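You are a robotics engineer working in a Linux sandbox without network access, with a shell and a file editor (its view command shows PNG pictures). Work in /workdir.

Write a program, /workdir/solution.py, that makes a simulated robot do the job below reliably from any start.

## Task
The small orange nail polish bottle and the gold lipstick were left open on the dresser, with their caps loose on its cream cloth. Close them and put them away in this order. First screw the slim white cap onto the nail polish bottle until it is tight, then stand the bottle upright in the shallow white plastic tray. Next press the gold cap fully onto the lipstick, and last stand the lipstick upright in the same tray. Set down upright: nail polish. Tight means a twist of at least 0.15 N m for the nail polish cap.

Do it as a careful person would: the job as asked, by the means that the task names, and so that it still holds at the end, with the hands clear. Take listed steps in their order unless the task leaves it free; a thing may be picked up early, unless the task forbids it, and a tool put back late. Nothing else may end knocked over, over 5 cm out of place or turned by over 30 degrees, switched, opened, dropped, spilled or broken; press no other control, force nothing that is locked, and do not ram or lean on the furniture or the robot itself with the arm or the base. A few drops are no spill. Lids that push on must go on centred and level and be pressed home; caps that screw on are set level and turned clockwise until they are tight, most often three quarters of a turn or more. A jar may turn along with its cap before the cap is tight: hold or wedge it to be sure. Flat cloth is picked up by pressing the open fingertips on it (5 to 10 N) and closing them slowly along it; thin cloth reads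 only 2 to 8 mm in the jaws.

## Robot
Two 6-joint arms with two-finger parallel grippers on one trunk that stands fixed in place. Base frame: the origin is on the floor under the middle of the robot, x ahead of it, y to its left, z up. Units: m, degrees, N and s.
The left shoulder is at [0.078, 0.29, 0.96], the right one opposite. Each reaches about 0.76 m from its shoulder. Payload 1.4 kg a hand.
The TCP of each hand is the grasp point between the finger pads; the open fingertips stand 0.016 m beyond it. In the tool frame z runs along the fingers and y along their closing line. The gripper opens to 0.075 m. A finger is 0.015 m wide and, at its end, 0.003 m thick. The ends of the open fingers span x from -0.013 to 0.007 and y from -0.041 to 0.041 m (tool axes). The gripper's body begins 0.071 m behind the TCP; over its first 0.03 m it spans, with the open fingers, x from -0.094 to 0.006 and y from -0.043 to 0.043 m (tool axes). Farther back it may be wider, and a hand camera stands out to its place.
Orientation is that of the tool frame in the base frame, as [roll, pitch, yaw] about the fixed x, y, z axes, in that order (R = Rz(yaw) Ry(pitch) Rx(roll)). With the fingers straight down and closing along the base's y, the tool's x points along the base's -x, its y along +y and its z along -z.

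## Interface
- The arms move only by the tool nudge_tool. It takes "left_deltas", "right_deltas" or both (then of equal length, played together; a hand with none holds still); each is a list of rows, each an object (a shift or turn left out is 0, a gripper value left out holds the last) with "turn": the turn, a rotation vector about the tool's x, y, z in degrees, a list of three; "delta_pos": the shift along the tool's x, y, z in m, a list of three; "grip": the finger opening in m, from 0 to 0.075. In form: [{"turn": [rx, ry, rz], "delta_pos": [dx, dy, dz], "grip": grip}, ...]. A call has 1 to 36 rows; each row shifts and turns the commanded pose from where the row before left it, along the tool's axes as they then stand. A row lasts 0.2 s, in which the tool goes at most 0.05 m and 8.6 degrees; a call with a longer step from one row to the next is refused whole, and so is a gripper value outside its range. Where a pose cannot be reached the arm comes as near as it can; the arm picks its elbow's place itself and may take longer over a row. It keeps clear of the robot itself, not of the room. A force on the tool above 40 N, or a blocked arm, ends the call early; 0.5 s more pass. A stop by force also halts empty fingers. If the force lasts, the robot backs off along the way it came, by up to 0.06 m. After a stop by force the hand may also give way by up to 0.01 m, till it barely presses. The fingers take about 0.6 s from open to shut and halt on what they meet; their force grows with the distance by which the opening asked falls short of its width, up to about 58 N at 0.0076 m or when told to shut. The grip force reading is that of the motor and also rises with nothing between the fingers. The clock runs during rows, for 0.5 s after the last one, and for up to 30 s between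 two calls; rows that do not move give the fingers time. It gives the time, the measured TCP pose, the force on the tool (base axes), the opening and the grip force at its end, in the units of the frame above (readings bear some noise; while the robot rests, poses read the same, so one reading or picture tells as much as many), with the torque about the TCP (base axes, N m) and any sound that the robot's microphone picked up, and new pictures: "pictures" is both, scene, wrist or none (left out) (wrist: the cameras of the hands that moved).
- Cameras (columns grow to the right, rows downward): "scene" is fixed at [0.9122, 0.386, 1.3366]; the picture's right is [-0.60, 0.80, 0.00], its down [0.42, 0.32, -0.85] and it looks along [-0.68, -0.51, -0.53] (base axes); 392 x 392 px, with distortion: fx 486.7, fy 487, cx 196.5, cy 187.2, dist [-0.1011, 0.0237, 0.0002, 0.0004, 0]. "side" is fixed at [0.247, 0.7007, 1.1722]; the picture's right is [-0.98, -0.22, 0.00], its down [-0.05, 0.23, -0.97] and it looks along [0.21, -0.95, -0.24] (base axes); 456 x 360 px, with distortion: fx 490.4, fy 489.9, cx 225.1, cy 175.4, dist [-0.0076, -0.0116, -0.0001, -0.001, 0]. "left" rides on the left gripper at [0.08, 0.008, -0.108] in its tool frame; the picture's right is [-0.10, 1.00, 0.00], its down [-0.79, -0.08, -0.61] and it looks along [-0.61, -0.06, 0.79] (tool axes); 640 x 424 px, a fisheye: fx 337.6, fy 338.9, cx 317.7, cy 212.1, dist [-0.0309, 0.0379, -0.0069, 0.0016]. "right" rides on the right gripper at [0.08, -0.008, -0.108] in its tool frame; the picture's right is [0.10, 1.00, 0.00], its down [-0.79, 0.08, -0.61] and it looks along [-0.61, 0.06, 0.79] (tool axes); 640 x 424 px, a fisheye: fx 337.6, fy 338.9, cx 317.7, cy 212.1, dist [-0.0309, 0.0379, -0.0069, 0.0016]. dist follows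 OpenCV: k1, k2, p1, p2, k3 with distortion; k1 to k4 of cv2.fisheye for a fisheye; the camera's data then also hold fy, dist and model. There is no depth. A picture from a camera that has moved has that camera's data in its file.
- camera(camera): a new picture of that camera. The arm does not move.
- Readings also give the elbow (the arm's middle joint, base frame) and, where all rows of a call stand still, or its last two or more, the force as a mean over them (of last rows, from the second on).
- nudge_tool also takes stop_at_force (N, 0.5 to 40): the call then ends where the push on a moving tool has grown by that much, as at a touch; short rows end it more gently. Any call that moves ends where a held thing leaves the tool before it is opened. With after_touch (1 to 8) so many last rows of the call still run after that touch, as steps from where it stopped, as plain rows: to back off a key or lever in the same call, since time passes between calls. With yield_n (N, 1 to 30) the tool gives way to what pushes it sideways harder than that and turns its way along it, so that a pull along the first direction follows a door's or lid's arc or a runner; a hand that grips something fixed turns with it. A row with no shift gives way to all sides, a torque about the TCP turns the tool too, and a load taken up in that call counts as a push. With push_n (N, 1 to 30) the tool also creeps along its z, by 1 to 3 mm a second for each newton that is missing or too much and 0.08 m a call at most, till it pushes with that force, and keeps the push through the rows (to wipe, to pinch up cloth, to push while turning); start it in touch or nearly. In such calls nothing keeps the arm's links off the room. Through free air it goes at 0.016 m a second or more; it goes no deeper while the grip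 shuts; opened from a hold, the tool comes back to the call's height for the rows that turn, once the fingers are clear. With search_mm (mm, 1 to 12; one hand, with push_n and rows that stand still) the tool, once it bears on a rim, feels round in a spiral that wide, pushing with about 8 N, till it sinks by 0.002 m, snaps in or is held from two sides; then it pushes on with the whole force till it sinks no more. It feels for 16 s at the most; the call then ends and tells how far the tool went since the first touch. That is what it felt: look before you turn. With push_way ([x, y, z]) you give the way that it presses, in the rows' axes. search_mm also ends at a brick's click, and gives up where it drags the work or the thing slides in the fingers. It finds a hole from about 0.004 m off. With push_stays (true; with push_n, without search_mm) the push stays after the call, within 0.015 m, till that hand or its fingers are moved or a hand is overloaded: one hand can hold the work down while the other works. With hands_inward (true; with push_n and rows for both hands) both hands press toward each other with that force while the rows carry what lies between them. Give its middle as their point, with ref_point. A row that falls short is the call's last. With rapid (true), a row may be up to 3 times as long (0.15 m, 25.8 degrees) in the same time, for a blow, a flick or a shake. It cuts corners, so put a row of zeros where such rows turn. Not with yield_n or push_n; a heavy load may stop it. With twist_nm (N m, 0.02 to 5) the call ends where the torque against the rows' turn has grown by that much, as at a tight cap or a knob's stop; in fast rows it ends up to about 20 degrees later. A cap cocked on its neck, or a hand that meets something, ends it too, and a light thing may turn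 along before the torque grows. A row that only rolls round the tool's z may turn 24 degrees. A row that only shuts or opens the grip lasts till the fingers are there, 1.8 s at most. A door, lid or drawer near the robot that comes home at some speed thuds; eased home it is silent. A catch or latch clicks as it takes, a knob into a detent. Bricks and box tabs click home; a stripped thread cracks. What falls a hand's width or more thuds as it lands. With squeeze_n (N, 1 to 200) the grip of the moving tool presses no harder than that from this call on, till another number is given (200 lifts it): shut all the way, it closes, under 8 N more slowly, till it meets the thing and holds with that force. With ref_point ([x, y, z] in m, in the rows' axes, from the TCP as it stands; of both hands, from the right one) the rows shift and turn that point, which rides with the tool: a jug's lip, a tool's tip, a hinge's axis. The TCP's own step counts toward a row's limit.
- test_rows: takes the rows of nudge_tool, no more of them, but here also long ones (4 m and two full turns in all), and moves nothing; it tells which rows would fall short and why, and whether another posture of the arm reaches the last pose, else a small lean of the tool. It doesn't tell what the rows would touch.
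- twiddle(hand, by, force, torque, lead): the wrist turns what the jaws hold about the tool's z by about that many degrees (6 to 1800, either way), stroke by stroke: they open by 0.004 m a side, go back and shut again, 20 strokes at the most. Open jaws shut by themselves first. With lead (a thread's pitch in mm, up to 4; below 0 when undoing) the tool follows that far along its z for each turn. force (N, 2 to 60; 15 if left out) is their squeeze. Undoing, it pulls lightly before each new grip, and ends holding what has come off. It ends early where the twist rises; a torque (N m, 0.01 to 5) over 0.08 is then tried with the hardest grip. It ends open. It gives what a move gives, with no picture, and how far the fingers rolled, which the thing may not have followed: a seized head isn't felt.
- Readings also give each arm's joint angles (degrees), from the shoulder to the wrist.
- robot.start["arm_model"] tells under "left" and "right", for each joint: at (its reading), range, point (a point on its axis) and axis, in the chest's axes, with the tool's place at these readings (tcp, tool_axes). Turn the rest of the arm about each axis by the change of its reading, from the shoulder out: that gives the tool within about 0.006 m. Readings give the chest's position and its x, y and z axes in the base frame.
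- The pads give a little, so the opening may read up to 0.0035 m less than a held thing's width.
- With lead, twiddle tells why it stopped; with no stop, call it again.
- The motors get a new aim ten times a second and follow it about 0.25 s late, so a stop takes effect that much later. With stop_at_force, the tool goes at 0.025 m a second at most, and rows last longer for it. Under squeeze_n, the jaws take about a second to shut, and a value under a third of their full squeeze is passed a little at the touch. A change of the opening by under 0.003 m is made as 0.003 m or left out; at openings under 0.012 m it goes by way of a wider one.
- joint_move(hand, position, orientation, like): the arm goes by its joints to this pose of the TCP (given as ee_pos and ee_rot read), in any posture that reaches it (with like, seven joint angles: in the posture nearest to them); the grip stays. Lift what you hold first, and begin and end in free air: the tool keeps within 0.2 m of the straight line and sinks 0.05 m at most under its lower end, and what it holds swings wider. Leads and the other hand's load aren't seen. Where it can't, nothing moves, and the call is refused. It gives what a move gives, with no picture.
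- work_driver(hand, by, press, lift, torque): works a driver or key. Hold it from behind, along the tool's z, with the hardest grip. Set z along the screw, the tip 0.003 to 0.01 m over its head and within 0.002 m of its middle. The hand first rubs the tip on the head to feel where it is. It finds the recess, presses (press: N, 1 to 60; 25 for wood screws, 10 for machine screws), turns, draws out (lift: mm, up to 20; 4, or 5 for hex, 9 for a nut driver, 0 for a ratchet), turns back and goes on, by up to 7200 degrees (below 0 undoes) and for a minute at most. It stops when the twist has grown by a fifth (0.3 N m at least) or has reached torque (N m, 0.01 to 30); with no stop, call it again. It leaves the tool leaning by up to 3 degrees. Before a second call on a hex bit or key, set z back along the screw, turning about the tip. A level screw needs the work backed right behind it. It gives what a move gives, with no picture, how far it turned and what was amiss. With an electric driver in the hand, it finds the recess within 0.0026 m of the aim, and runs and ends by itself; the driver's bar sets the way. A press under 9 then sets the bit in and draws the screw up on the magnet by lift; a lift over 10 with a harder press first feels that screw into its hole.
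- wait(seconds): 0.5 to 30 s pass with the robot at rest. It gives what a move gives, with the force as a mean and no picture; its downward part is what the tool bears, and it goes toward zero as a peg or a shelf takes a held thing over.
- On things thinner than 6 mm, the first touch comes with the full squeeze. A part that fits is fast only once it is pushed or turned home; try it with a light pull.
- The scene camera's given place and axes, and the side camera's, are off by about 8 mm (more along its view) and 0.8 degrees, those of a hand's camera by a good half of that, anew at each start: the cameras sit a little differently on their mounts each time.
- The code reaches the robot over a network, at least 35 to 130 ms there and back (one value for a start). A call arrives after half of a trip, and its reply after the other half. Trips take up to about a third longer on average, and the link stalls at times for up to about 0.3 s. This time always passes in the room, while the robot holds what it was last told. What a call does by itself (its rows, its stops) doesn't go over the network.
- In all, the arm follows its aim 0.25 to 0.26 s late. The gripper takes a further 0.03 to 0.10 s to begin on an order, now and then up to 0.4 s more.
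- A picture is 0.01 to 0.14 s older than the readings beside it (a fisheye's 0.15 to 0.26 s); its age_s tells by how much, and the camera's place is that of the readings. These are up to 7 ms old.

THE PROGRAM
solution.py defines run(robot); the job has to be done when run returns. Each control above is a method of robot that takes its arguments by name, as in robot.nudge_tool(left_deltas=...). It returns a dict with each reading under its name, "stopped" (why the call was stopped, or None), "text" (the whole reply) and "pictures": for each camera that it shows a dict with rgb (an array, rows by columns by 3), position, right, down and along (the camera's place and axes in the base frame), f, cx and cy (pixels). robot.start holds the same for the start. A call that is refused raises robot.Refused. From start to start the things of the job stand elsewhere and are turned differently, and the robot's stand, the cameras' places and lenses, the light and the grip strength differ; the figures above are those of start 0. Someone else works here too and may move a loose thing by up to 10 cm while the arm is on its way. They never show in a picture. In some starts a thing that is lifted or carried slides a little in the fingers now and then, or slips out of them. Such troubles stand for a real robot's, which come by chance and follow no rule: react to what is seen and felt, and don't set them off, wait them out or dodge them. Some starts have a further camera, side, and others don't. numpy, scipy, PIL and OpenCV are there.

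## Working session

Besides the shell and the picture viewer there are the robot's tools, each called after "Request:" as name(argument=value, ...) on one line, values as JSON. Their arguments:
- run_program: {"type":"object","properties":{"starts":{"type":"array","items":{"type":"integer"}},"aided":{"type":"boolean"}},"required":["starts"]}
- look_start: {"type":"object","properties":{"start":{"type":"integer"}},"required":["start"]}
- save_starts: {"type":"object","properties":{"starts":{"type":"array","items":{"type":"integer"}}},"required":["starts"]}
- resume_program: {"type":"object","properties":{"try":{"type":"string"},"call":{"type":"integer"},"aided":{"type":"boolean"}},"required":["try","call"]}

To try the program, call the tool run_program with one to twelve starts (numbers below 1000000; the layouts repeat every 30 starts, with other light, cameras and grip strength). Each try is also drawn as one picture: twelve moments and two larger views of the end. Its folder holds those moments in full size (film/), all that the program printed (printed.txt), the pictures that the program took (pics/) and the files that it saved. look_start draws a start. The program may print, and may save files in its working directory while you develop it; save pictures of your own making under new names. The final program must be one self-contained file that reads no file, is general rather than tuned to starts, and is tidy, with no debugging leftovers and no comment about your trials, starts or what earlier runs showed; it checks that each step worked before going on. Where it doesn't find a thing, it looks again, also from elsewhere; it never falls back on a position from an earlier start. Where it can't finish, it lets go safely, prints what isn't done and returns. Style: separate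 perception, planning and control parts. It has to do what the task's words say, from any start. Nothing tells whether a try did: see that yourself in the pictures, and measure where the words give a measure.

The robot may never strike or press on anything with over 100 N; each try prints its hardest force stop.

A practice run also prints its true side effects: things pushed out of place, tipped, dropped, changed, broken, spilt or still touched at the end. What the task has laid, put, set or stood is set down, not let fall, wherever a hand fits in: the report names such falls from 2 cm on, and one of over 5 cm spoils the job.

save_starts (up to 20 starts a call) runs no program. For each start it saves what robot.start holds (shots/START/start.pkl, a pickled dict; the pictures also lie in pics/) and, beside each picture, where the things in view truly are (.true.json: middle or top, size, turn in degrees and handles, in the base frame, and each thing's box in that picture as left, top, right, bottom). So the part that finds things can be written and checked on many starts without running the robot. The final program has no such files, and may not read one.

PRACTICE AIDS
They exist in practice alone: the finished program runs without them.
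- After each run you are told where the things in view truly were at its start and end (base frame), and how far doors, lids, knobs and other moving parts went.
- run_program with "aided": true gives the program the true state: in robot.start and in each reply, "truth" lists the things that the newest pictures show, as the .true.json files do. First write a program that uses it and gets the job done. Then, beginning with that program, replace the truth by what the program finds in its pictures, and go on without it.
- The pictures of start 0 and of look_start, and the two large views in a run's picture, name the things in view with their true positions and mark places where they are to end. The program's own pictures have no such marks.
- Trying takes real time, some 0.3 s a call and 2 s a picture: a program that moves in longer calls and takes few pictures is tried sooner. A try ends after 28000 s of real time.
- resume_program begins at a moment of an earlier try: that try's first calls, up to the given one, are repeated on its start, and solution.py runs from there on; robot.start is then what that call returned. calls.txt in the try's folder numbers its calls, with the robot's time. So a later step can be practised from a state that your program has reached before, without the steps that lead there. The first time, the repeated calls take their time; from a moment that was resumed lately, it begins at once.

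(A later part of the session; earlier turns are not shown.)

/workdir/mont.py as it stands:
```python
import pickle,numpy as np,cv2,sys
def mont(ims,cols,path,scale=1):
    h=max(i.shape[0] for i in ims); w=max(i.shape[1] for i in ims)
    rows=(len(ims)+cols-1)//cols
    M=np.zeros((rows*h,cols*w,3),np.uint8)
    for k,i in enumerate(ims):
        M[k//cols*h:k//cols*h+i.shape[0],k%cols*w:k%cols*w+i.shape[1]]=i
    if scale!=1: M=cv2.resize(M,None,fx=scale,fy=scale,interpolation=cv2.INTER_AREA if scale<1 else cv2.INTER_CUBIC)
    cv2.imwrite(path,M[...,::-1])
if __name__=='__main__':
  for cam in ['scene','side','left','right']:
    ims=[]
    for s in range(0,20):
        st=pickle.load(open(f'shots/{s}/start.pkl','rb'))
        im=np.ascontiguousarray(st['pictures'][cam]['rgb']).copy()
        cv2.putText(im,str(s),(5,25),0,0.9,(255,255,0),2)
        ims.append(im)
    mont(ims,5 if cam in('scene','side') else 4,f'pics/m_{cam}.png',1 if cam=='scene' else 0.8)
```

Request:
run_program(starts=[178,200,201,202,203,204,205,206,207,209,210,211])

```text
start 178: the program ran to its end; ended at 452 s after 298 calls; force stops 0; side effects: none; picture: runs/030_start178/film.png
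truly, at the start (base frame, m): nail polish middle [0.449, 0.04, 0.824], turned -80.0 degrees; pod tray top [0.367, -0.076, 0.806], turned 47.0 degrees; lipstick middle [0.549, -0.026, 0.835], turned -43.0 degrees; music box winding key middle [0.379, -0.179, 0.842], turned to -0.0 degrees (shut 0.0, open 360.0); pod tray middle [0.367, -0.076, 0.819], turned 47.0 degrees; music box swan middle [0.453, -0.208, 0.915], turned to 0.1 degrees (shut 0.0, open 360.0); music box middle [0.454, -0.21, 0.835], turned -113.0 degrees; nail polish cap middle [0.555, 0.159, 0.818], turned -43.0 degrees; silk flower basket middle [0.577, -0.21, 0.961], turned -43.0 degrees; lipstick cap middle [0.629, 0.091, 0.824], turned -43.0 degrees
truly, at the end (base frame, m): nail polish middle [0.343, -0.104, 0.828], turned -98.0 degrees; pod tray top [0.367, -0.076, 0.806], turned 47.0 degrees; lipstick middle [0.394, -0.051, 0.839], turned -61.0 degrees; nail polish cap middle [0.343, -0.104, 0.859], turned 13.0 degrees; music box winding key middle [0.379, -0.179, 0.842], turned to 0.0 degrees (shut 0.0, open 360.0); music box swan middle [0.453, -0.208, 0.915], turned to 0.1 degrees (shut 0.0, open 360.0); lipstick cap middle [0.394, -0.051, 0.855], turned -66.0 degrees; pod tray middle [0.367, -0.076, 0.819], turned 47.0 degrees; music box middle [0.454, -0.21, 0.835], turned -113.0 degrees; silk flower basket middle [0.577, -0.21, 0.961], turned -43.0 degrees
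truly, parts that move: music box winding key turns from 0 (shut) to 360 (open) degrees: -0 at the start, -0 to -0 on the way, 0 at the end; music box swan turns from 0 (shut) to 360 (open) degrees: 0.1 at the start, 0.1 to 0.1 on the way, 0.1 at the end; dresser lamp knob turns from 0 (shut) to 90 (open) degrees: 0 at the start, 0 to 0 on the way, 0 at the end; dresser top right drawer slides from 0 (shut) to 349 (open) mm: 0 at the start, 0 to 0 on the way, 0 at the end; dresser top left drawer slides from 0 (shut) to 349 (open) mm: 0 at the start, 0 to 0 on the way, 0 at the end
Done.

start 200: the program ran to its end; ended at 298 s after 141 calls; force stops 0; side effects: nail polish tipped; nail polish was dropped, not set down; nail polish was let fall 7 cm into its place; picture: runs/030_start200/film.png
truly, at the start (base frame, m): nail polish middle [0.465, 0.028, 0.824], turned 36.0 degrees; pod tray top [0.372, -0.116, 0.806], turned 45.0 degrees; lipstick middle [0.541, -0.058, 0.835], turned -77.0 degrees; pod tray middle [0.372, -0.116, 0.819], turned 45.0 degrees; music box winding key middle [0.379, -0.219, 0.842], turned to -0.0 degrees (shut 0.0, open 360.0); music box swan middle [0.451, -0.253, 0.915], turned to 0.1 degrees (shut 0.0, open 360.0); music box middle [0.453, -0.254, 0.835], turned -115.0 degrees; nail polish cap middle [0.572, 0.108, 0.818], turned -45.0 degrees; lipstick cap middle [0.642, 0.037, 0.824], turned -45.0 degrees; silk flower basket middle [0.576, -0.26, 0.961], turned -45.0 degrees
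truly, at the end (base frame, m): nail polish middle [0.458, -0.01, 0.815], turned -11.0 degrees; pod tray top [0.372, -0.116, 0.806], turned 45.0 degrees; lipstick middle [0.541, -0.058, 0.835], turned -77.0 degrees; music box winding key middle [0.379, -0.219, 0.842], turned to 0.0 degrees (shut 0.0, open 360.0); music box swan middle [0.451, -0.253, 0.915], turned to 0.1 degrees (shut 0.0, open 360.0); pod tray middle [0.372, -0.116, 0.819], turned 45.0 degrees; music box middle [0.453, -0.254, 0.835], turned -115.0 degrees; nail polish cap middle [0.452, -0.044, 0.814], turned -4.0 degrees; silk flower basket middle [0.576, -0.26, 0.961], turned -45.0 degrees
truly, parts that move: music box winding key turns from 0 (shut) to 360 (open) degrees: -0 at the start, -0 to -0 on the way, 0 at the end; music box swan turns from 0 (shut) to 360 (open) degrees: 0.1 at the start, 0.1 to 0.1 on the way, 0.1 at the end; dresser lamp knob turns from 0 (shut) to 90 (open) degrees: 0 at the start, 0 to 0 on the way, 0 at the end; dresser top right drawer slides from 0 (shut) to 349 (open) mm: 0 at the start, 0 to 0 on the way, 0 at the end; dresser top left drawer slides from 0 (shut) to 349 (open) mm: 0 at the start, 0 to 0 on the way, 0 at the end
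Trying to screw the white cap tight: stopped in row 6 (left hand): the held thing left the tool; the commanded pose is now the measured one
Trying to screw the white cap tight: stopped in row 8 (left hand): the held thing left the tool; the commanded pose is now the measured one
Trying to screw the white cap tight: the nail polish bottle is not where it was
Trying to screw the white cap tight: the nail polish bottle is not where it was
Trying to screw the white cap tight: the nail polish bottle is not where it was
Trying to screw the white cap tight: the nail polish bottle is not where it was
Trying to screw the white cap tight: the nail polish bottle is not where it was
Trying to screw the white cap tight: the nail polish bottle is not where it was
Not done: screw the white cap tight; stand the nail polish in the tray; set the gold cap on the lipstick; press the gold cap home; stand the lipstick in the tray.

start 201: the program ran to its end; ended at 419 s after 273 calls; force stops 0; side effects: none; picture: runs/030_start201/film.png
truly, at the start (base frame, m): nail polish middle [0.579, 0.066, 0.824], turned 121.0 degrees; pod tray top [0.459, -0.06, 0.806], turned 48.0 degrees; lipstick middle [0.64, -0.007, 0.835], turned -42.0 degrees; music box winding key middle [0.473, -0.163, 0.842], turned to -0.0 degrees (shut 0.0, open 360.0); pod tray middle [0.459, -0.06, 0.819], turned 48.0 degrees; music box swan middle [0.547, -0.191, 0.915], turned to 0.1 degrees (shut 0.0, open 360.0); music box middle [0.549, -0.193, 0.835], turned -112.0 degrees; nail polish cap middle [0.644, 0.177, 0.818], turned -42.0 degrees
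truly, at the end (base frame, m): nail polish middle [0.439, -0.091, 0.828], turned 131.0 degrees; pod tray top [0.459, -0.06, 0.806], turned 48.0 degrees; lipstick middle [0.49, -0.036, 0.839], turned -53.0 degrees; nail polish cap middle [0.439, -0.091, 0.859], turned 52.0 degrees; music box winding key middle [0.473, -0.163, 0.842], turned to -0.0 degrees (shut 0.0, open 360.0); music box swan middle [0.547, -0.191, 0.915], turned to 0.1 degrees (shut 0.0, open 360.0); pod tray middle [0.459, -0.06, 0.819], turned 48.0 degrees; lipstick cap middle [0.49, -0.036, 0.855], turned -51.0 degrees; music box middle [0.549, -0.193, 0.835], turned -112.0 degrees
truly, parts that move: music box winding key turns from 0 (shut) to 360 (open) degrees: -0 at the start, -0 to -0 on the way, -0 at the end; music box swan turns from 0 (shut) to 360 (open) degrees: 0.1 at the start, 0.1 to 0.1 on the way, 0.1 at the end; dresser lamp knob turns from 0 (shut) to 90 (open) degrees: 0 at the start, 0 to 0 on the way, 0 at the end; dresser top right drawer slides from 0 (shut) to 349 (open) mm: 0 at the start, 0 to 0 on the way, 0 at the end
Trying to stand the nail polish in the tray: the right arm is held back
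Trying to set the gold cap on the lipstick: the left hand has met something
Done.

start 202: the program ran to its end; ended at 454 s after 287 calls; force stops 0; side effects: none; picture: runs/030_start202/film.png
truly, at the start (base frame, m): nail polish middle [0.488, 0.12, 0.824], turned -47.0 degrees; pod tray top [0.39, -0.028, 0.806], turned 49.0 degrees; lipstick middle [0.537, 0.031, 0.835], turned 101.0 degrees; music box winding key middle [0.406, -0.131, 0.842], turned to -0.0 degrees (shut 0.0, open 360.0); music box swan middle [0.48, -0.158, 0.915], turned to 0.1 degrees (shut 0.0, open 360.0); music box middle [0.482, -0.159, 0.835], turned -111.0 degrees; pod tray middle [0.39, -0.028, 0.819], turned 49.0 degrees; nail polish cap middle [0.57, 0.213, 0.818], turned -41.0 degrees; silk flower basket middle [0.605, -0.155, 0.961], turned -41.0 degrees; lipstick cap middle [0.646, 0.147, 0.824], turned -41.0 degrees
truly, at the end (base frame, m): nail polish middle [0.333, -0.055, 0.828], turned -3.0 degrees; pod tray top [0.354, -0.024, 0.806], turned 51.0 degrees; lipstick middle [0.381, 0.003, 0.839], turned 88.0 degrees; nail polish cap middle [0.333, -0.055, 0.859], turned 81.0 degrees; music box winding key middle [0.406, -0.131, 0.842], turned to 0.0 degrees (shut 0.0, open 360.0); music box swan middle [0.48, -0.158, 0.915], turned to 0.1 degrees (shut 0.0, open 360.0); pod tray middle [0.354, -0.024, 0.819], turned 51.0 degrees; lipstick cap middle [0.381, 0.003, 0.855], turned -85.0 degrees; music box middle [0.482, -0.159, 0.835], turned -111.0 degrees; silk flower basket middle [0.605, -0.155, 0.961], turned -41.0 degrees
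truly, parts that move: music box winding key turns from 0 (shut) to 360 (open) degrees: -0 at the start, -0 to -0 on the way, 0 at the end; music box swan turns from 0 (shut) to 360 (open) degrees: 0.1 at the start, 0.1 to 0.1 on the way, 0.1 at the end; dresser lamp knob turns from 0 (shut) to 90 (open) degrees: 0 at the start, 0 to 0 on the way, 0 at the end; dresser top right drawer slides from 0 (shut) to 349 (open) mm: 0 at the start, 0 to 0 on the way, 0 at the end
Trying to stand the nail polish in the tray: the left arm is held back
Trying to get clear: the left arm is held back
Done.

start 203: the program ran to its end; ended at 467 s after 301 calls; force stops 0; side effects: none; picture: runs/030_start203/film.png
truly, at the start (base frame, m): nail polish middle [0.566, 0.075, 0.824], turned -108.0 degrees; pod tray top [0.403, -0.089, 0.806], turned 41.0 degrees; lipstick middle [0.555, -0.012, 0.835], turned -34.0 degrees; pod tray middle [0.403, -0.089, 0.819], turned 41.0 degrees; music box winding key middle [0.452, -0.163, 0.842], turned to -0.0 degrees (shut 0.0, open 360.0); music box swan middle [0.525, -0.194, 0.915], turned to 0.1 degrees (shut 0.0, open 360.0); music box middle [0.526, -0.196, 0.835], turned -114.0 degrees; nail polish cap middle [0.636, 0.17, 0.818], turned -44.0 degrees
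truly, at the end (base frame, m): nail polish middle [0.375, -0.114, 0.828], turned -131.0 degrees; pod tray top [0.403, -0.089, 0.806], turned 41.0 degrees; lipstick middle [0.433, -0.068, 0.839], turned -57.0 degrees; nail polish cap middle [0.375, -0.114, 0.859], turned 13.0 degrees; music box winding key middle [0.452, -0.163, 0.842], turned to 0.0 degrees (shut 0.0, open 360.0); lipstick cap middle [0.433, -0.068, 0.855], turned -68.0 degrees; pod tray middle [0.403, -0.089, 0.819], turned 41.0 degrees; music box swan middle [0.525, -0.194, 0.915], turned to 0.1 degrees (shut 0.0, open 360.0); music box middle [0.526, -0.196, 0.835], turned -114.0 degrees
truly, parts that move: music box winding key turns from 0 (shut) to 360 (open) degrees: -0 at the start, -0 to -0 on the way, 0 at the end; music box swan turns from 0 (shut) to 360 (open) degrees: 0.1 at the start, 0.1 to 0.1 on the way, 0.1 at the end; dresser lamp knob turns from 0 (shut) to 90 (open) degrees: 0 at the start, 0 to 0 on the way, 0 at the end; dresser top right drawer slides from 0 (shut) to 349 (open) mm: 0 at the start, 0 to 0 on the way, 0 at the end; dresser top left drawer slides from 0 (shut) to 349 (open) mm: 0 at the start, 0 to 0 on the way, 0 at the end
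Done.

start 204: the program ran to its end; ended at 393 s after 263 calls; force stops 0; side effects: none; picture: runs/030_start204/film.png
truly, at the start (base frame, m): nail polish middle [0.504, 0.029, 0.824], turned 106.0 degrees; pod tray top [0.345, -0.136, 0.806], turned -134.0 degrees; lipstick middle [0.57, -0.054, 0.835], turned -46.0 degrees; music box winding key middle [0.39, -0.196, 0.842], turned to -0.0 degrees (shut 0.0, open 360.0); music box swan middle [0.462, -0.23, 0.915], turned to 0.1 degrees (shut 0.0, open 360.0); pod tray middle [0.345, -0.136, 0.819], turned -134.0 degrees; music box middle [0.463, -0.232, 0.835], turned -116.0 degrees; silk flower basket middle [0.586, -0.24, 0.961], turned -46.0 degrees; nail polish cap middle [0.588, 0.129, 0.818], turned -46.0 degrees; lipstick cap middle [0.657, 0.057, 0.824], turned -46.0 degrees
truly, at the end (base frame, m): nail polish middle [0.319, -0.164, 0.828], turned 103.0 degrees; pod tray top [0.345, -0.135, 0.806], turned -134.0 degrees; lipstick middle [0.372, -0.112, 0.839], turned -66.0 degrees; nail polish cap middle [0.319, -0.164, 0.859], turned 30.0 degrees; lipstick cap middle [0.372, -0.112, 0.855], turned -73.0 degrees; music box winding key middle [0.39, -0.196, 0.842], turned to 0.0 degrees (shut 0.0, open 360.0); pod tray middle [0.345, -0.135, 0.819], turned -134.0 degrees; music box swan middle [0.462, -0.23, 0.915], turned to 0.1 degrees (shut 0.0, open 360.0); music box middle [0.463, -0.232, 0.835], turned -116.0 degrees; silk flower basket middle [0.586, -0.24, 0.961], turned -46.0 degrees
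truly, parts that move: music box winding key turns from 0 (shut) to 360 (open) degrees: -0 at the start, -0 to -0 on the way, 0 at the end; music box swan turns from 0 (shut) to 360 (open) degrees: 0.1 at the start, 0.1 to 0.1 on the way, 0.1 at the end; dresser lamp knob turns from 0 (shut) to 90 (open) degrees: 0 at the start, 0 to 0 on the way, 0 at the end; dresser top right drawer slides from 0 (shut) to 349 (open) mm: 0 at the start, 0 to 0 on the way, 0 at the end
Done.

start 205: the program ran to its end; ended at 345 s after 238 calls; force stops 0; side effects: none; picture: runs/030_start205/film.png
truly, at the start (base frame, m): nail polish middle [0.508, 0.062, 0.824], turned -23.0 degrees; pod tray top [0.401, -0.078, 0.806], turned 52.0 degrees; lipstick middle [0.524, -0.049, 0.835], turned -135.0 degrees; pod tray middle [0.401, -0.078, 0.819], turned 52.0 degrees; music box winding key middle [0.422, -0.18, 0.842], turned to -0.0 degrees (shut 0.0, open 360.0); music box swan middle [0.497, -0.204, 0.915], turned to 0.1 degrees (shut 0.0, open 360.0); music box middle [0.499, -0.205, 0.835], turned -108.0 degrees; nail polish cap middle [0.571, 0.17, 0.818], turned -38.0 degrees; silk flower basket middle [0.621, -0.195, 0.961], turned -38.0 degrees; lipstick cap middle [0.649, 0.108, 0.824], turned -38.0 degrees
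truly, at the end (base frame, m): nail polish middle [0.382, -0.111, 0.828], turned 5.0 degrees; pod tray top [0.401, -0.078, 0.806], turned 52.0 degrees; lipstick middle [0.426, -0.055, 0.839], turned -142.0 degrees; nail polish cap middle [0.382, -0.111, 0.859], turned 65.0 degrees; music box winding key middle [0.422, -0.18, 0.842], turned to 0.0 degrees (shut 0.0, open 360.0); lipstick cap middle [0.426, -0.055, 0.855], turned -63.0 degrees; music box swan middle [0.497, -0.204, 0.915], turned to 0.1 degrees (shut 0.0, open 360.0); pod tray middle [0.401, -0.078, 0.819], turned 52.0 degrees; music box middle [0.499, -0.205, 0.835], turned -108.0 degrees
truly, parts that move: music box winding key turns from 0 (shut) to 360 (open) degrees: -0 at the start, -0 to -0 on the way, 0 at the end; music box swan turns from 0 (shut) to 360 (open) degrees: 0.1 at the start, 0.1 to 0.1 on the way, 0.1 at the end; dresser lamp knob turns from 0 (shut) to 90 (open) degrees: 0 at the start, 0 to 0 on the way, 0 at the end; dresser top right drawer slides from 0 (shut) to 349 (open) mm: 0 at the start, 0 to 0 on the way, 0 at the end; dresser top left drawer slides from 0 (shut) to 349 (open) mm: 0 at the start, 0 to 0 on the way, 0 at the end
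Done.

start 206: the program ran to its end; ended at 384 s after 271 calls; force stops 0; side effects: none; picture: runs/030_start206/film.png
truly, at the start (base frame, m): nail polish middle [0.525, -0.048, 0.824], turned 103.0 degrees; pod tray top [0.391, -0.161, 0.806], turned 42.0 degrees; lipstick middle [0.576, -0.129, 0.835], turned -48.0 degrees; music box winding key middle [0.393, -0.265, 0.842], turned to -0.0 degrees (shut 0.0, open 360.0); pod tray middle [0.391, -0.161, 0.819], turned 42.0 degrees; music box swan middle [0.464, -0.301, 0.915], turned to 0.1 degrees (shut 0.0, open 360.0); music box middle [0.465, -0.303, 0.835], turned -118.0 degrees; silk flower basket middle [0.587, -0.314, 0.961], turned -48.0 degrees; nail polish cap middle [0.6, 0.054, 0.818], turned -48.0 degrees
truly, at the end (base frame, m): nail polish middle [0.369, -0.19, 0.828], turned 111.0 degrees; pod tray top [0.391, -0.162, 0.806], turned 42.0 degrees; lipstick middle [0.421, -0.139, 0.839], turned -59.0 degrees; nail polish cap middle [0.369, -0.19, 0.859], turned 42.0 degrees; music box winding key middle [0.393, -0.265, 0.842], turned to -0.0 degrees (shut 0.0, open 360.0); lipstick cap middle [0.421, -0.139, 0.855], turned -68.0 degrees; pod tray middle [0.391, -0.162, 0.819], turned 42.0 degrees; music box swan middle [0.464, -0.301, 0.915], turned to 0.1 degrees (shut 0.0, open 360.0); music box middle [0.465, -0.303, 0.835], turned -118.0 degrees; silk flower basket middle [0.587, -0.314, 0.961], turned -48.0 degrees
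truly, parts that move: music box winding key turns from 0 (shut) to 360 (open) degrees: -0 at the start, -0 to -0 on the way, -0 at the end; music box swan turns from 0 (shut) to 360 (open) degrees: 0.1 at the start, 0.1 to 0.1 on the way, 0.1 at the end; dresser lamp knob turns from 0 (shut) to 90 (open) degrees: 0 at the start, 0 to 0 on the way, 0 at the end; dresser top right drawer slides from 0 (shut) to 349 (open) mm: 0 at the start, 0 to 0 on the way, 0 at the end; dresser top left drawer slides from 0 (shut) to 349 (open) mm: 0 at the start, 0 to 0 on the way, 0 at the end
Done.

start 207: the program ran to its end; ended at 359 s after 233 calls; force stops 0; side effects: none; picture: runs/030_start207/film.png
truly, at the start (base frame, m): nail polish middle [0.499, 0.072, 0.824], turned 12.0 degrees; pod tray top [0.423, -0.046, 0.806], turned 48.0 degrees; lipstick middle [0.604, 0.007, 0.835], turned -42.0 degrees; music box winding key middle [0.437, -0.149, 0.842], turned to -0.0 degrees (shut 0.0, open 360.0); pod tray middle [0.423, -0.046, 0.819], turned 48.0 degrees; music box swan middle [0.511, -0.177, 0.915], turned to 0.1 degrees (shut 0.0, open 360.0); music box middle [0.512, -0.179, 0.835], turned -112.0 degrees; nail polish cap middle [0.608, 0.191, 0.818], turned -42.0 degrees; silk flower basket middle [0.635, -0.176, 0.961], turned -42.0 degrees; lipstick cap middle [0.683, 0.125, 0.824], turned -42.0 degrees
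truly, at the end (base frame, m): nail polish middle [0.398, -0.073, 0.828], turned -10.0 degrees; lipstick middle [0.45, -0.021, 0.839], turned -55.0 degrees; nail polish cap middle [0.398, -0.073, 0.859], turned 15.0 degrees; music box winding key middle [0.437, -0.149, 0.842], turned to 0.0 degrees (shut 0.0, open 360.0); music box swan middle [0.511, -0.177, 0.915], turned to 0.1 degrees (shut 0.0, open 360.0); pod tray middle [0.423, -0.046, 0.819], turned 48.0 degrees; lipstick cap middle [0.45, -0.021, 0.855], turned -65.0 degrees; music box middle [0.512, -0.179, 0.835], turned -112.0 degrees; silk flower basket middle [0.636, -0.176, 0.961], turned -42.0 degrees
truly, parts that move: music box winding key turns from 0 (shut) to 360 (open) degrees: -0 at the start, -0 to -0 on the way, 0 at the end; music box swan turns from 0 (shut) to 360 (open) degrees: 0.1 at the start, 0.1 to 0.1 on the way, 0.1 at the end; dresser lamp knob turns from 0 (shut) to 90 (open) degrees: 0 at the start, 0 to 0 on the way, 0 at the end; dresser top right drawer slides from 0 (shut) to 349 (open) mm: 0 at the start, 0 to 0 on the way, 0 at the end; dresser top left drawer slides from 0 (shut) to 349 (open) mm: 0 at the start, 0 to 0 on the way, 0 at the end
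Done.

start 209: the program ran to its end; ended at 467 s after 317 calls; force stops 0; side effects: none; picture: runs/030_start209/film.png
truly, at the start (base frame, m): nail polish middle [0.5, 0.038, 0.824], turned -143.0 degrees; pod tray top [0.386, -0.073, 0.806], turned 41.0 degrees; lipstick middle [0.572, -0.042, 0.835], turned -49.0 degrees; music box winding key middle [0.387, -0.177, 0.842], turned to -0.0 degrees (shut 0.0, open 360.0); pod tray middle [0.386, -0.073, 0.819], turned 41.0 degrees; music box swan middle [0.458, -0.214, 0.915], turned to 0.1 degrees (shut 0.0, open 360.0); music box middle [0.459, -0.216, 0.835], turned -119.0 degrees; nail polish cap middle [0.598, 0.14, 0.818], turned -49.0 degrees; silk flower basket middle [0.581, -0.228, 0.961], turned -49.0 degrees; lipstick cap middle [0.664, 0.065, 0.824], turned -49.0 degrees
truly, at the end (base frame, m): nail polish middle [0.358, -0.098, 0.828], turned -151.0 degrees; pod tray top [0.386, -0.073, 0.806], turned 41.0 degrees; lipstick middle [0.415, -0.052, 0.839], turned -63.0 degrees; nail polish cap middle [0.358, -0.098, 0.859], turned 25.0 degrees; music box winding key middle [0.388, -0.177, 0.842], turned to -0.0 degrees (shut 0.0, open 360.0); music box swan middle [0.458, -0.214, 0.915], turned to 0.1 degrees (shut 0.0, open 360.0); lipstick cap middle [0.415, -0.052, 0.855], turned -71.0 degrees; pod tray middle [0.386, -0.073, 0.819], turned 41.0 degrees; music box middle [0.459, -0.216, 0.835], turned -119.0 degrees; silk flower basket middle [0.581, -0.228, 0.961], turned -49.0 degrees
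truly, parts that move: music box winding key turns from 0 (shut) to 360 (open) degrees: -0 at the start, -0 to -0 on the way, -0 at the end; music box swan turns from 0 (shut) to 360 (open) degrees: 0.1 at the start, 0.1 to 0.1 on the way, 0.1 at the end; dresser lamp knob turns from 0 (shut) to 90 (open) degrees: 0 at the start, 0 to 0 on the way, 0 at the end; dresser top right drawer slides from 0 (shut) to 349 (open) mm: 0 at the start, 0 to 0 on the way, 0 at the end
Done.

start 210: the program ran to its end; ended at 416 s after 274 calls; force stops 0; side effects: none; picture: runs/030_start210/film.png
truly, at the start (base frame, m): nail polish middle [0.498, 0.042, 0.824], turned 34.0 degrees; pod tray top [0.376, -0.111, 0.806], turned -146.0 degrees; lipstick middle [0.57, -0.04, 0.835], turned -131.0 degrees; pod tray middle [0.376, -0.111, 0.819], turned -146.0 degrees; music box winding key middle [0.403, -0.202, 0.842], turned to -0.0 degrees (shut 0.0, open 360.0); music box swan middle [0.474, -0.236, 0.915], turned to 0.1 degrees (shut 0.0, open 360.0); music box middle [0.476, -0.238, 0.835], turned -117.0 degrees; nail polish cap middle [0.604, 0.122, 0.818], turned -47.0 degrees; silk flower basket middle [0.598, -0.247, 0.961], turned -47.0 degrees
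truly, at the end (base frame, m): nail polish middle [0.349, -0.136, 0.828], turned 32.0 degrees; pod tray top [0.376, -0.111, 0.806], turned -146.0 degrees; lipstick middle [0.409, -0.096, 0.839], turned -146.0 degrees; nail polish cap middle [0.349, -0.136, 0.859], turned 32.0 degrees; music box winding key middle [0.403, -0.202, 0.842], turned to 0.0 degrees (shut 0.0, open 360.0); lipstick cap middle [0.409, -0.096, 0.855], turned -73.0 degrees; pod tray middle [0.376, -0.111, 0.819], turned -146.0 degrees; music box swan middle [0.475, -0.236, 0.915], turned to 0.1 degrees (shut 0.0, open 360.0); music box middle [0.476, -0.238, 0.835], turned -117.0 degrees; silk flower basket middle [0.598, -0.247, 0.961], turned -47.0 degrees
truly, parts that move: music box winding key turns from 0 (shut) to 360 (open) degrees: -0 at the start, -0 to -0 on the way, 0 at the end; music box swan turns from 0 (shut) to 360 (open) degrees: 0.1 at the start, 0.1 to 0.1 on the way, 0.1 at the end; dresser lamp knob turns from 0 (shut) to 90 (open) degrees: 0 at the start, 0 to 0 on the way, 0 at the end; dresser top right drawer slides from 0 (shut) to 349 (open) mm: 0 at the start, 0 to 0 on the way, 0 at the end; dresser top left drawer slides from 0 (shut) to 349 (open) mm: 0 at the start, 0 to 0 on the way, 0 at the end
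Done.

start 211: the program ran to its end; ended at 370 s after 256 calls; force stops 0; side effects: none; picture: runs/030_start211/film.png
truly, at the start (base frame, m): nail polish middle [0.477, -0.027, 0.824], turned 153.0 degrees; pod tray top [0.383, -0.135, 0.806], turned 42.0 degrees; lipstick middle [0.569, -0.102, 0.835], turned -48.0 degrees; pod tray middle [0.383, -0.135, 0.819], turned 42.0 degrees; music box winding key middle [0.386, -0.238, 0.842], turned to -0.0 degrees (shut 0.0, open 360.0); music box swan middle [0.456, -0.275, 0.915], turned to 0.1 degrees (shut 0.0, open 360.0); music box middle [0.457, -0.276, 0.835], turned -118.0 degrees; nail polish cap middle [0.593, 0.081, 0.818], turned -48.0 degrees; silk flower basket middle [0.58, -0.288, 0.961], turned -48.0 degrees
truly, at the end (base frame, m): nail polish middle [0.357, -0.162, 0.828], turned 137.0 degrees; pod tray top [0.383, -0.135, 0.806], turned 42.0 degrees; lipstick middle [0.413, -0.116, 0.839], turned -59.0 degrees; nail polish cap middle [0.357, -0.162, 0.859], turned 12.0 degrees; music box winding key middle [0.386, -0.238, 0.842], turned to -0.0 degrees (shut 0.0, open 360.0); lipstick cap middle [0.413, -0.116, 0.855], turned -71.0 degrees; music box swan middle [0.456, -0.275, 0.915], turned to 0.1 degrees (shut 0.0, open 360.0); pod tray middle [0.383, -0.135, 0.819], turned 42.0 degrees; music box middle [0.457, -0.276, 0.835], turned -118.0 degrees; silk flower basket middle [0.58, -0.288, 0.961], turned -48.0 degrees
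truly, parts that move: music box winding key turns from 0 (shut) to 360 (open) degrees: -0 at the start, -0 to -0 on the way, -0 at the end; music box swan turns from 0 (shut) to 360 (open) degrees: 0.1 at the start, 0.1 to 0.1 on the way, 0.1 at the end; dresser lamp knob turns from 0 (shut) to 90 (open) degrees: 0 at the start, 0 to 0 on the way, 0 at the end; dresser top right drawer slides from 0 (shut) to 349 (open) mm: 0 at the start, 0 to 0 on the way, 0 at the end; dresser top left drawer slides from 0 (shut) to 349 (open) mm: 0 at the start, 0 to 0 on the way, 0 at the end
Done.
```

View /workdir/runs/030_start200/film.png

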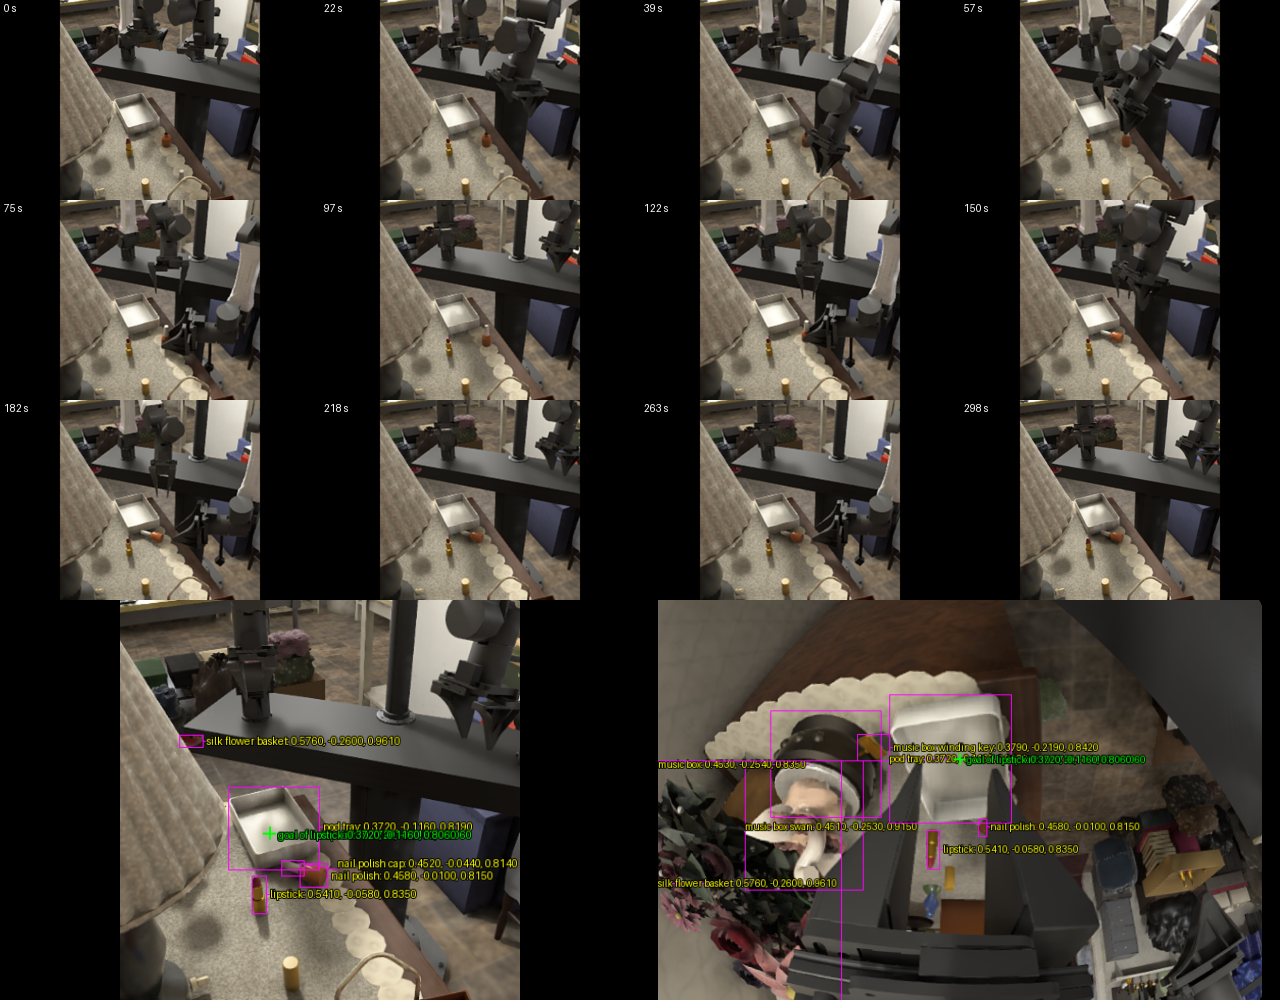

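```bash
cd /workdir && cp solution.py solution_v2_final.py && ls runs/030_start200 runs/030_start200/pics | head -80; cut -c1-220 runs/030_start200/calls.txt | sed -n 50,110p; cat sh.py; cat lg.py
```

```text
runs/030_start200:
calls.txt
film
film.png
pics
printed.txt
solution.py

runs/030_start200/pics:
000_left.json
000_left.png
000_right.json
000_right.png
000_scene.json
000_scene.png
000_side.json
000_side.png
004_left.json
004_left.png
006_left.json
006_left.png
009_left.json
009_left.png
011_left.json
011_left.png
014_right.json
014_right.png
017_left.json
017_left.png
021_left.json
021_left.png
025_left.json
025_left.png
028_left.json
028_left.png
032_right.json
032_right.png
035_left.json
035_left.png
036_right.json
036_right.png
038_left.json
038_left.png
039_right.json
039_right.png
044_left.json
044_left.png
045_right.json
045_right.png
048_right.json
048_right.png
049_left.json
049_left.png
055_right.json
055_right.png
057_right.json
057_right.png
061_right.json
061_right.png
063_right.json
063_right.png
077_left.json
077_left.png
082_right.json
082_right.png
085_right.json
085_right.png
088_right.json
088_right.png
090_right.json
090_right.png
103_left.json
103_left.png
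108_right.json
108_right.png
109_right.json
109_right.png
116_left.json
116_left.png
121_right.json
50 76.4 s nudge_tool
51 76.5 s camera
52 78.3 s nudge_tool
53 82.0 s nudge_tool
54 85.0 s nudge_tool
55 87.5 s nudge_tool
56 90.2 s nudge_tool
57 91.1 s nudge_tool
58 96.6 s nudge_tool
59 98.1 s nudge_tool
60 102.3 s nudge_tool
61 102.4 s camera
62 106.7 s nudge_tool
63 107.9 s nudge_tool
64 112.9 s nudge_tool
65 113.0 s camera
66 114.9 s nudge_tool
67 115.0 s camera
68 117.7 s nudge_tool
69 118.9 s nudge_tool
70 119.1 s camera
71 120.3 s nudge_tool
72 120.5 s camera
73 122.2 s nudge_tool
74 125.3 s nudge_tool
75 128.5 s nudge_tool
76 131.4 s nudge_tool
77 134.1 s nudge_tool
78 134.9 s nudge_tool
79 140.4 s nudge_tool
80 142.0 s nudge_tool
81 146.2 s nudge_tool
82 146.3 s camera
83 150.3 s nudge_tool
84 151.6 s nudge_tool
85 156.6 s nudge_tool
86 156.7 s camera
87 157.0 s camera
88 160.9 s nudge_tool
89 166.4 s nudge_tool
90 168.0 s nudge_tool
91 172.2 s nudge_tool
92 172.3 s camera
93 176.4 s nudge_tool
94 177.2 s nudge_tool
95 182.2 s nudge_tool
96 182.3 s camera
97 182.7 s camera
98 186.6 s nudge_tool
99 192.1 s nudge_tool
100 193.7 s nudge_tool
101 197.9 s nudge_tool
102 198.0 s camera
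103 202.1 s nudge_tool
104 202.9 s nudge_tool
105 207.8 s nudge_tool
106 207.9 s camera
107 208.2 s camera
108 212.2 s nudge_tool
109 217.7 s nudge_tool
110 219.3 s nudge_tool
# usage: sh.py run cols scale crop calls...
from lg import *
from mont import mont
L=load(sys.argv[1]); cols=int(sys.argv[2]); sc=float(sys.argv[3]); crop=sys.argv[4]; ims=[]
by={l[0]:l for l in L}
for n in sys.argv[5:]:
    for c,p in by[int(n)][3]['pictures'].items():
        im=p['rgb']
        if c in('left','right'):
            im=im[::-1,::-1]
            if crop!='-': x0,y0,x1,y1=map(int,crop.split(',')); im=im[y0:y1,x0:x1]
        im=cv2.resize(np.ascontiguousarray(im),None,fx=sc,fy=sc,interpolation=cv2.INTER_CUBIC if sc>=1 else cv2.INTER_AREA)
        cv2.putText(im,f'{n} {c}',(3,14),0,0.5,(255,255,0),1); ims.append(im)
mont(ims,cols,'pics/a.png')
import pickle,glob,sys,cv2,os
exec(''.join(open(f).read() for f in sorted(glob.glob('/workdir/src/[0-9]_*.py'))))
np.set_printoptions(precision=2,suppress=True,linewidth=220)
TN={BOTTLE:'nail polish',WHITE_CAP:'nail polish cap',LIPSTICK:'lipstick',GOLD_CAP:'lipstick cap'}
def load(run,pics=True):
    run=sorted(glob.glob(f'/workdir/runs/{run}*'),key=len)[0]
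    L=pickle.load(open(run+'/log.pkl','rb'))
    if pics:
        import json
        files=sorted(glob.glob(run+'/pics/*.png'))
        meta={f:json.load(open(f[:-4]+'.json')) for f in files}
        used=set()
        for n,name,kw,o in L:
            for c,p in o['pictures'].items():
                for f in files:
                    if f not in used and f.endswith(c+'.png') and np.allclose(meta[f]['position'],p['position'],atol=1e-5):
                        used.add(f); p['file']=f; p['rgb']=cv2.imread(f)[...,::-1].copy(); break
    return L
def joint_log(L,side):
    st=L[0][3]; arm=Arm(st,side); aim=read_pose(st,side); out=[]
    rq=lambda o: arm.solve(read_pose(o,side),np.array(o[side+'_joint angles'])[Arm.JOINTS]*DEG)[0]
    q=rq(st); qa=q
    for n,name,kw,o in L[1:]:
        if name=='nudge_tool' and side+'_deltas' in kw:
            qs=[qa]
            for r in kw[side+'_deltas']:
                aim=aim@offset(np.r_[r.get('delta_pos',[0,0,0]),np.array(r.get('turn',[0,0,0]))*DEG]); qs.append(arm.solve(aim,qs[-1])[0])
            q2=rq(o); F=np.r_[o[side+'_ft_force'],o[side+'_torque']]
            out.append(dict(n=n,q0=q,q=q2,aims=np.array(qs),tau=arm.jacobian(q2).T@F,F=F,t=o['t'],p=read_pose(o,side),aim=aim)); q=q2; qa=qs[-1]
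    return out
def overlay(T,view,names=None,crop=None,scale=3,size=110,fingers=True):
    side=view.side; P=T.aim(view); im=np.clip(view.rgb,0,255).astype(np.uint8)
    names=names or T.solids
    c=np.mean([view.project(place(P[n],UP*SOLIDS[n].height/2)) for n in names],0) if crop is None else np.array(crop)
    x0,y0=(c-np.array([size,min(size,424)])/2).astype(int)
    M=np.array([[scale,0,-x0*scale],[0,scale,-y0*scale]],float)
    im=cv2.warpAffine(im,M,(int(size*scale),int(min(size,424)*scale)),flags=cv2.INTER_CUBIC)
    O=[(T.outline(view,n,P)[0],(0,255,0)) for n in T.solids]
    if fingers: O.append((finger_outline(view,P[side],T.openings[side]),(0,255,255)))
    for o,col in O:
        for p in o.pixels: cv2.circle(im,tuple(np.round((p-[x0,y0])*scale).astype(int).tolist()),0,col,-1)
    extra=[]
    if TRAY in P: c4=np.array([[1,1],[1,-1],[-1,-1],[-1,1],[1,1]])*Tray.HALF; extra+=[place(P[TRAY],[*(a+(b-a)*t),Tray.HEIGHT]) for a,b in zip(c4,c4[1:]) for t in np.linspace(0,1,20)]
    if FRONT in P: extra+=[place(P[FRONT],[0,t,0]) for t in np.linspace(-.3,.3,80)]
    for p in extra: cv2.circle(im,tuple(np.round((view.project(p)-[x0,y0])*scale).astype(int).tolist()),1,(255,0,255),-1)
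    return np.ascontiguousarray(im[::-1,::-1])
```

```bash
cd /workdir && cat mont.py; ls runs/030_start200/film; python3 -c "
import cv2,numpy as np
from mont import mont
ims=[]
for n in ['057_right','061_right','063_right','077_left','085_right','088_right','090_right','103_left','108_right']:
    im=cv2.imread(f'runs/030_start200/pics/{n}.png')[::-1,::-1,::-1].copy(); cv2.putText(im,n,(3,14),0,0.5,(255,255,0),1); ims.append(im)
mont(ims,3,'pics/a.png')"
```

```text
import pickle,numpy as np,cv2,sys
def mont(ims,cols,path,scale=1):
    h=max(i.shape[0] for i in ims); w=max(i.shape[1] for i in ims)
    rows=(len(ims)+cols-1)//cols
    M=np.zeros((rows*h,cols*w,3),np.uint8)
    for k,i in enumerate(ims):
        M[k//cols*h:k//cols*h+i.shape[0],k%cols*w:k%cols*w+i.shape[1]]=i
    if scale!=1: M=cv2.resize(M,None,fx=scale,fy=scale,interpolation=cv2.INTER_AREA if scale<1 else cv2.INTER_CUBIC)
    cv2.imwrite(path,M[...,::-1])
if __name__=='__main__':
  for cam in ['scene','side','left','right']:
    ims=[]
    for s in range(0,20):
        st=pickle.load(open(f'shots/{s}/start.pkl','rb'))
        im=np.ascontiguousarray(st['pictures'][cam]['rgb']).copy()
        cv2.putText(im,str(s),(5,25),0,0.9,(255,255,0),2)
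        ims.append(im)
    mont(ims,5 if cam in('scene','side') else 4,f'pics/m_{cam}.png',1 if cam=='scene' else 0.8)
00_0s.png
01_22s.png
02_39s.png
03_57s.png
04_75s.png
05_97s.png
06_122s.png
07_150s.png
08_182s.png
09_218s.png
10_263s.png
11_298s.png
```

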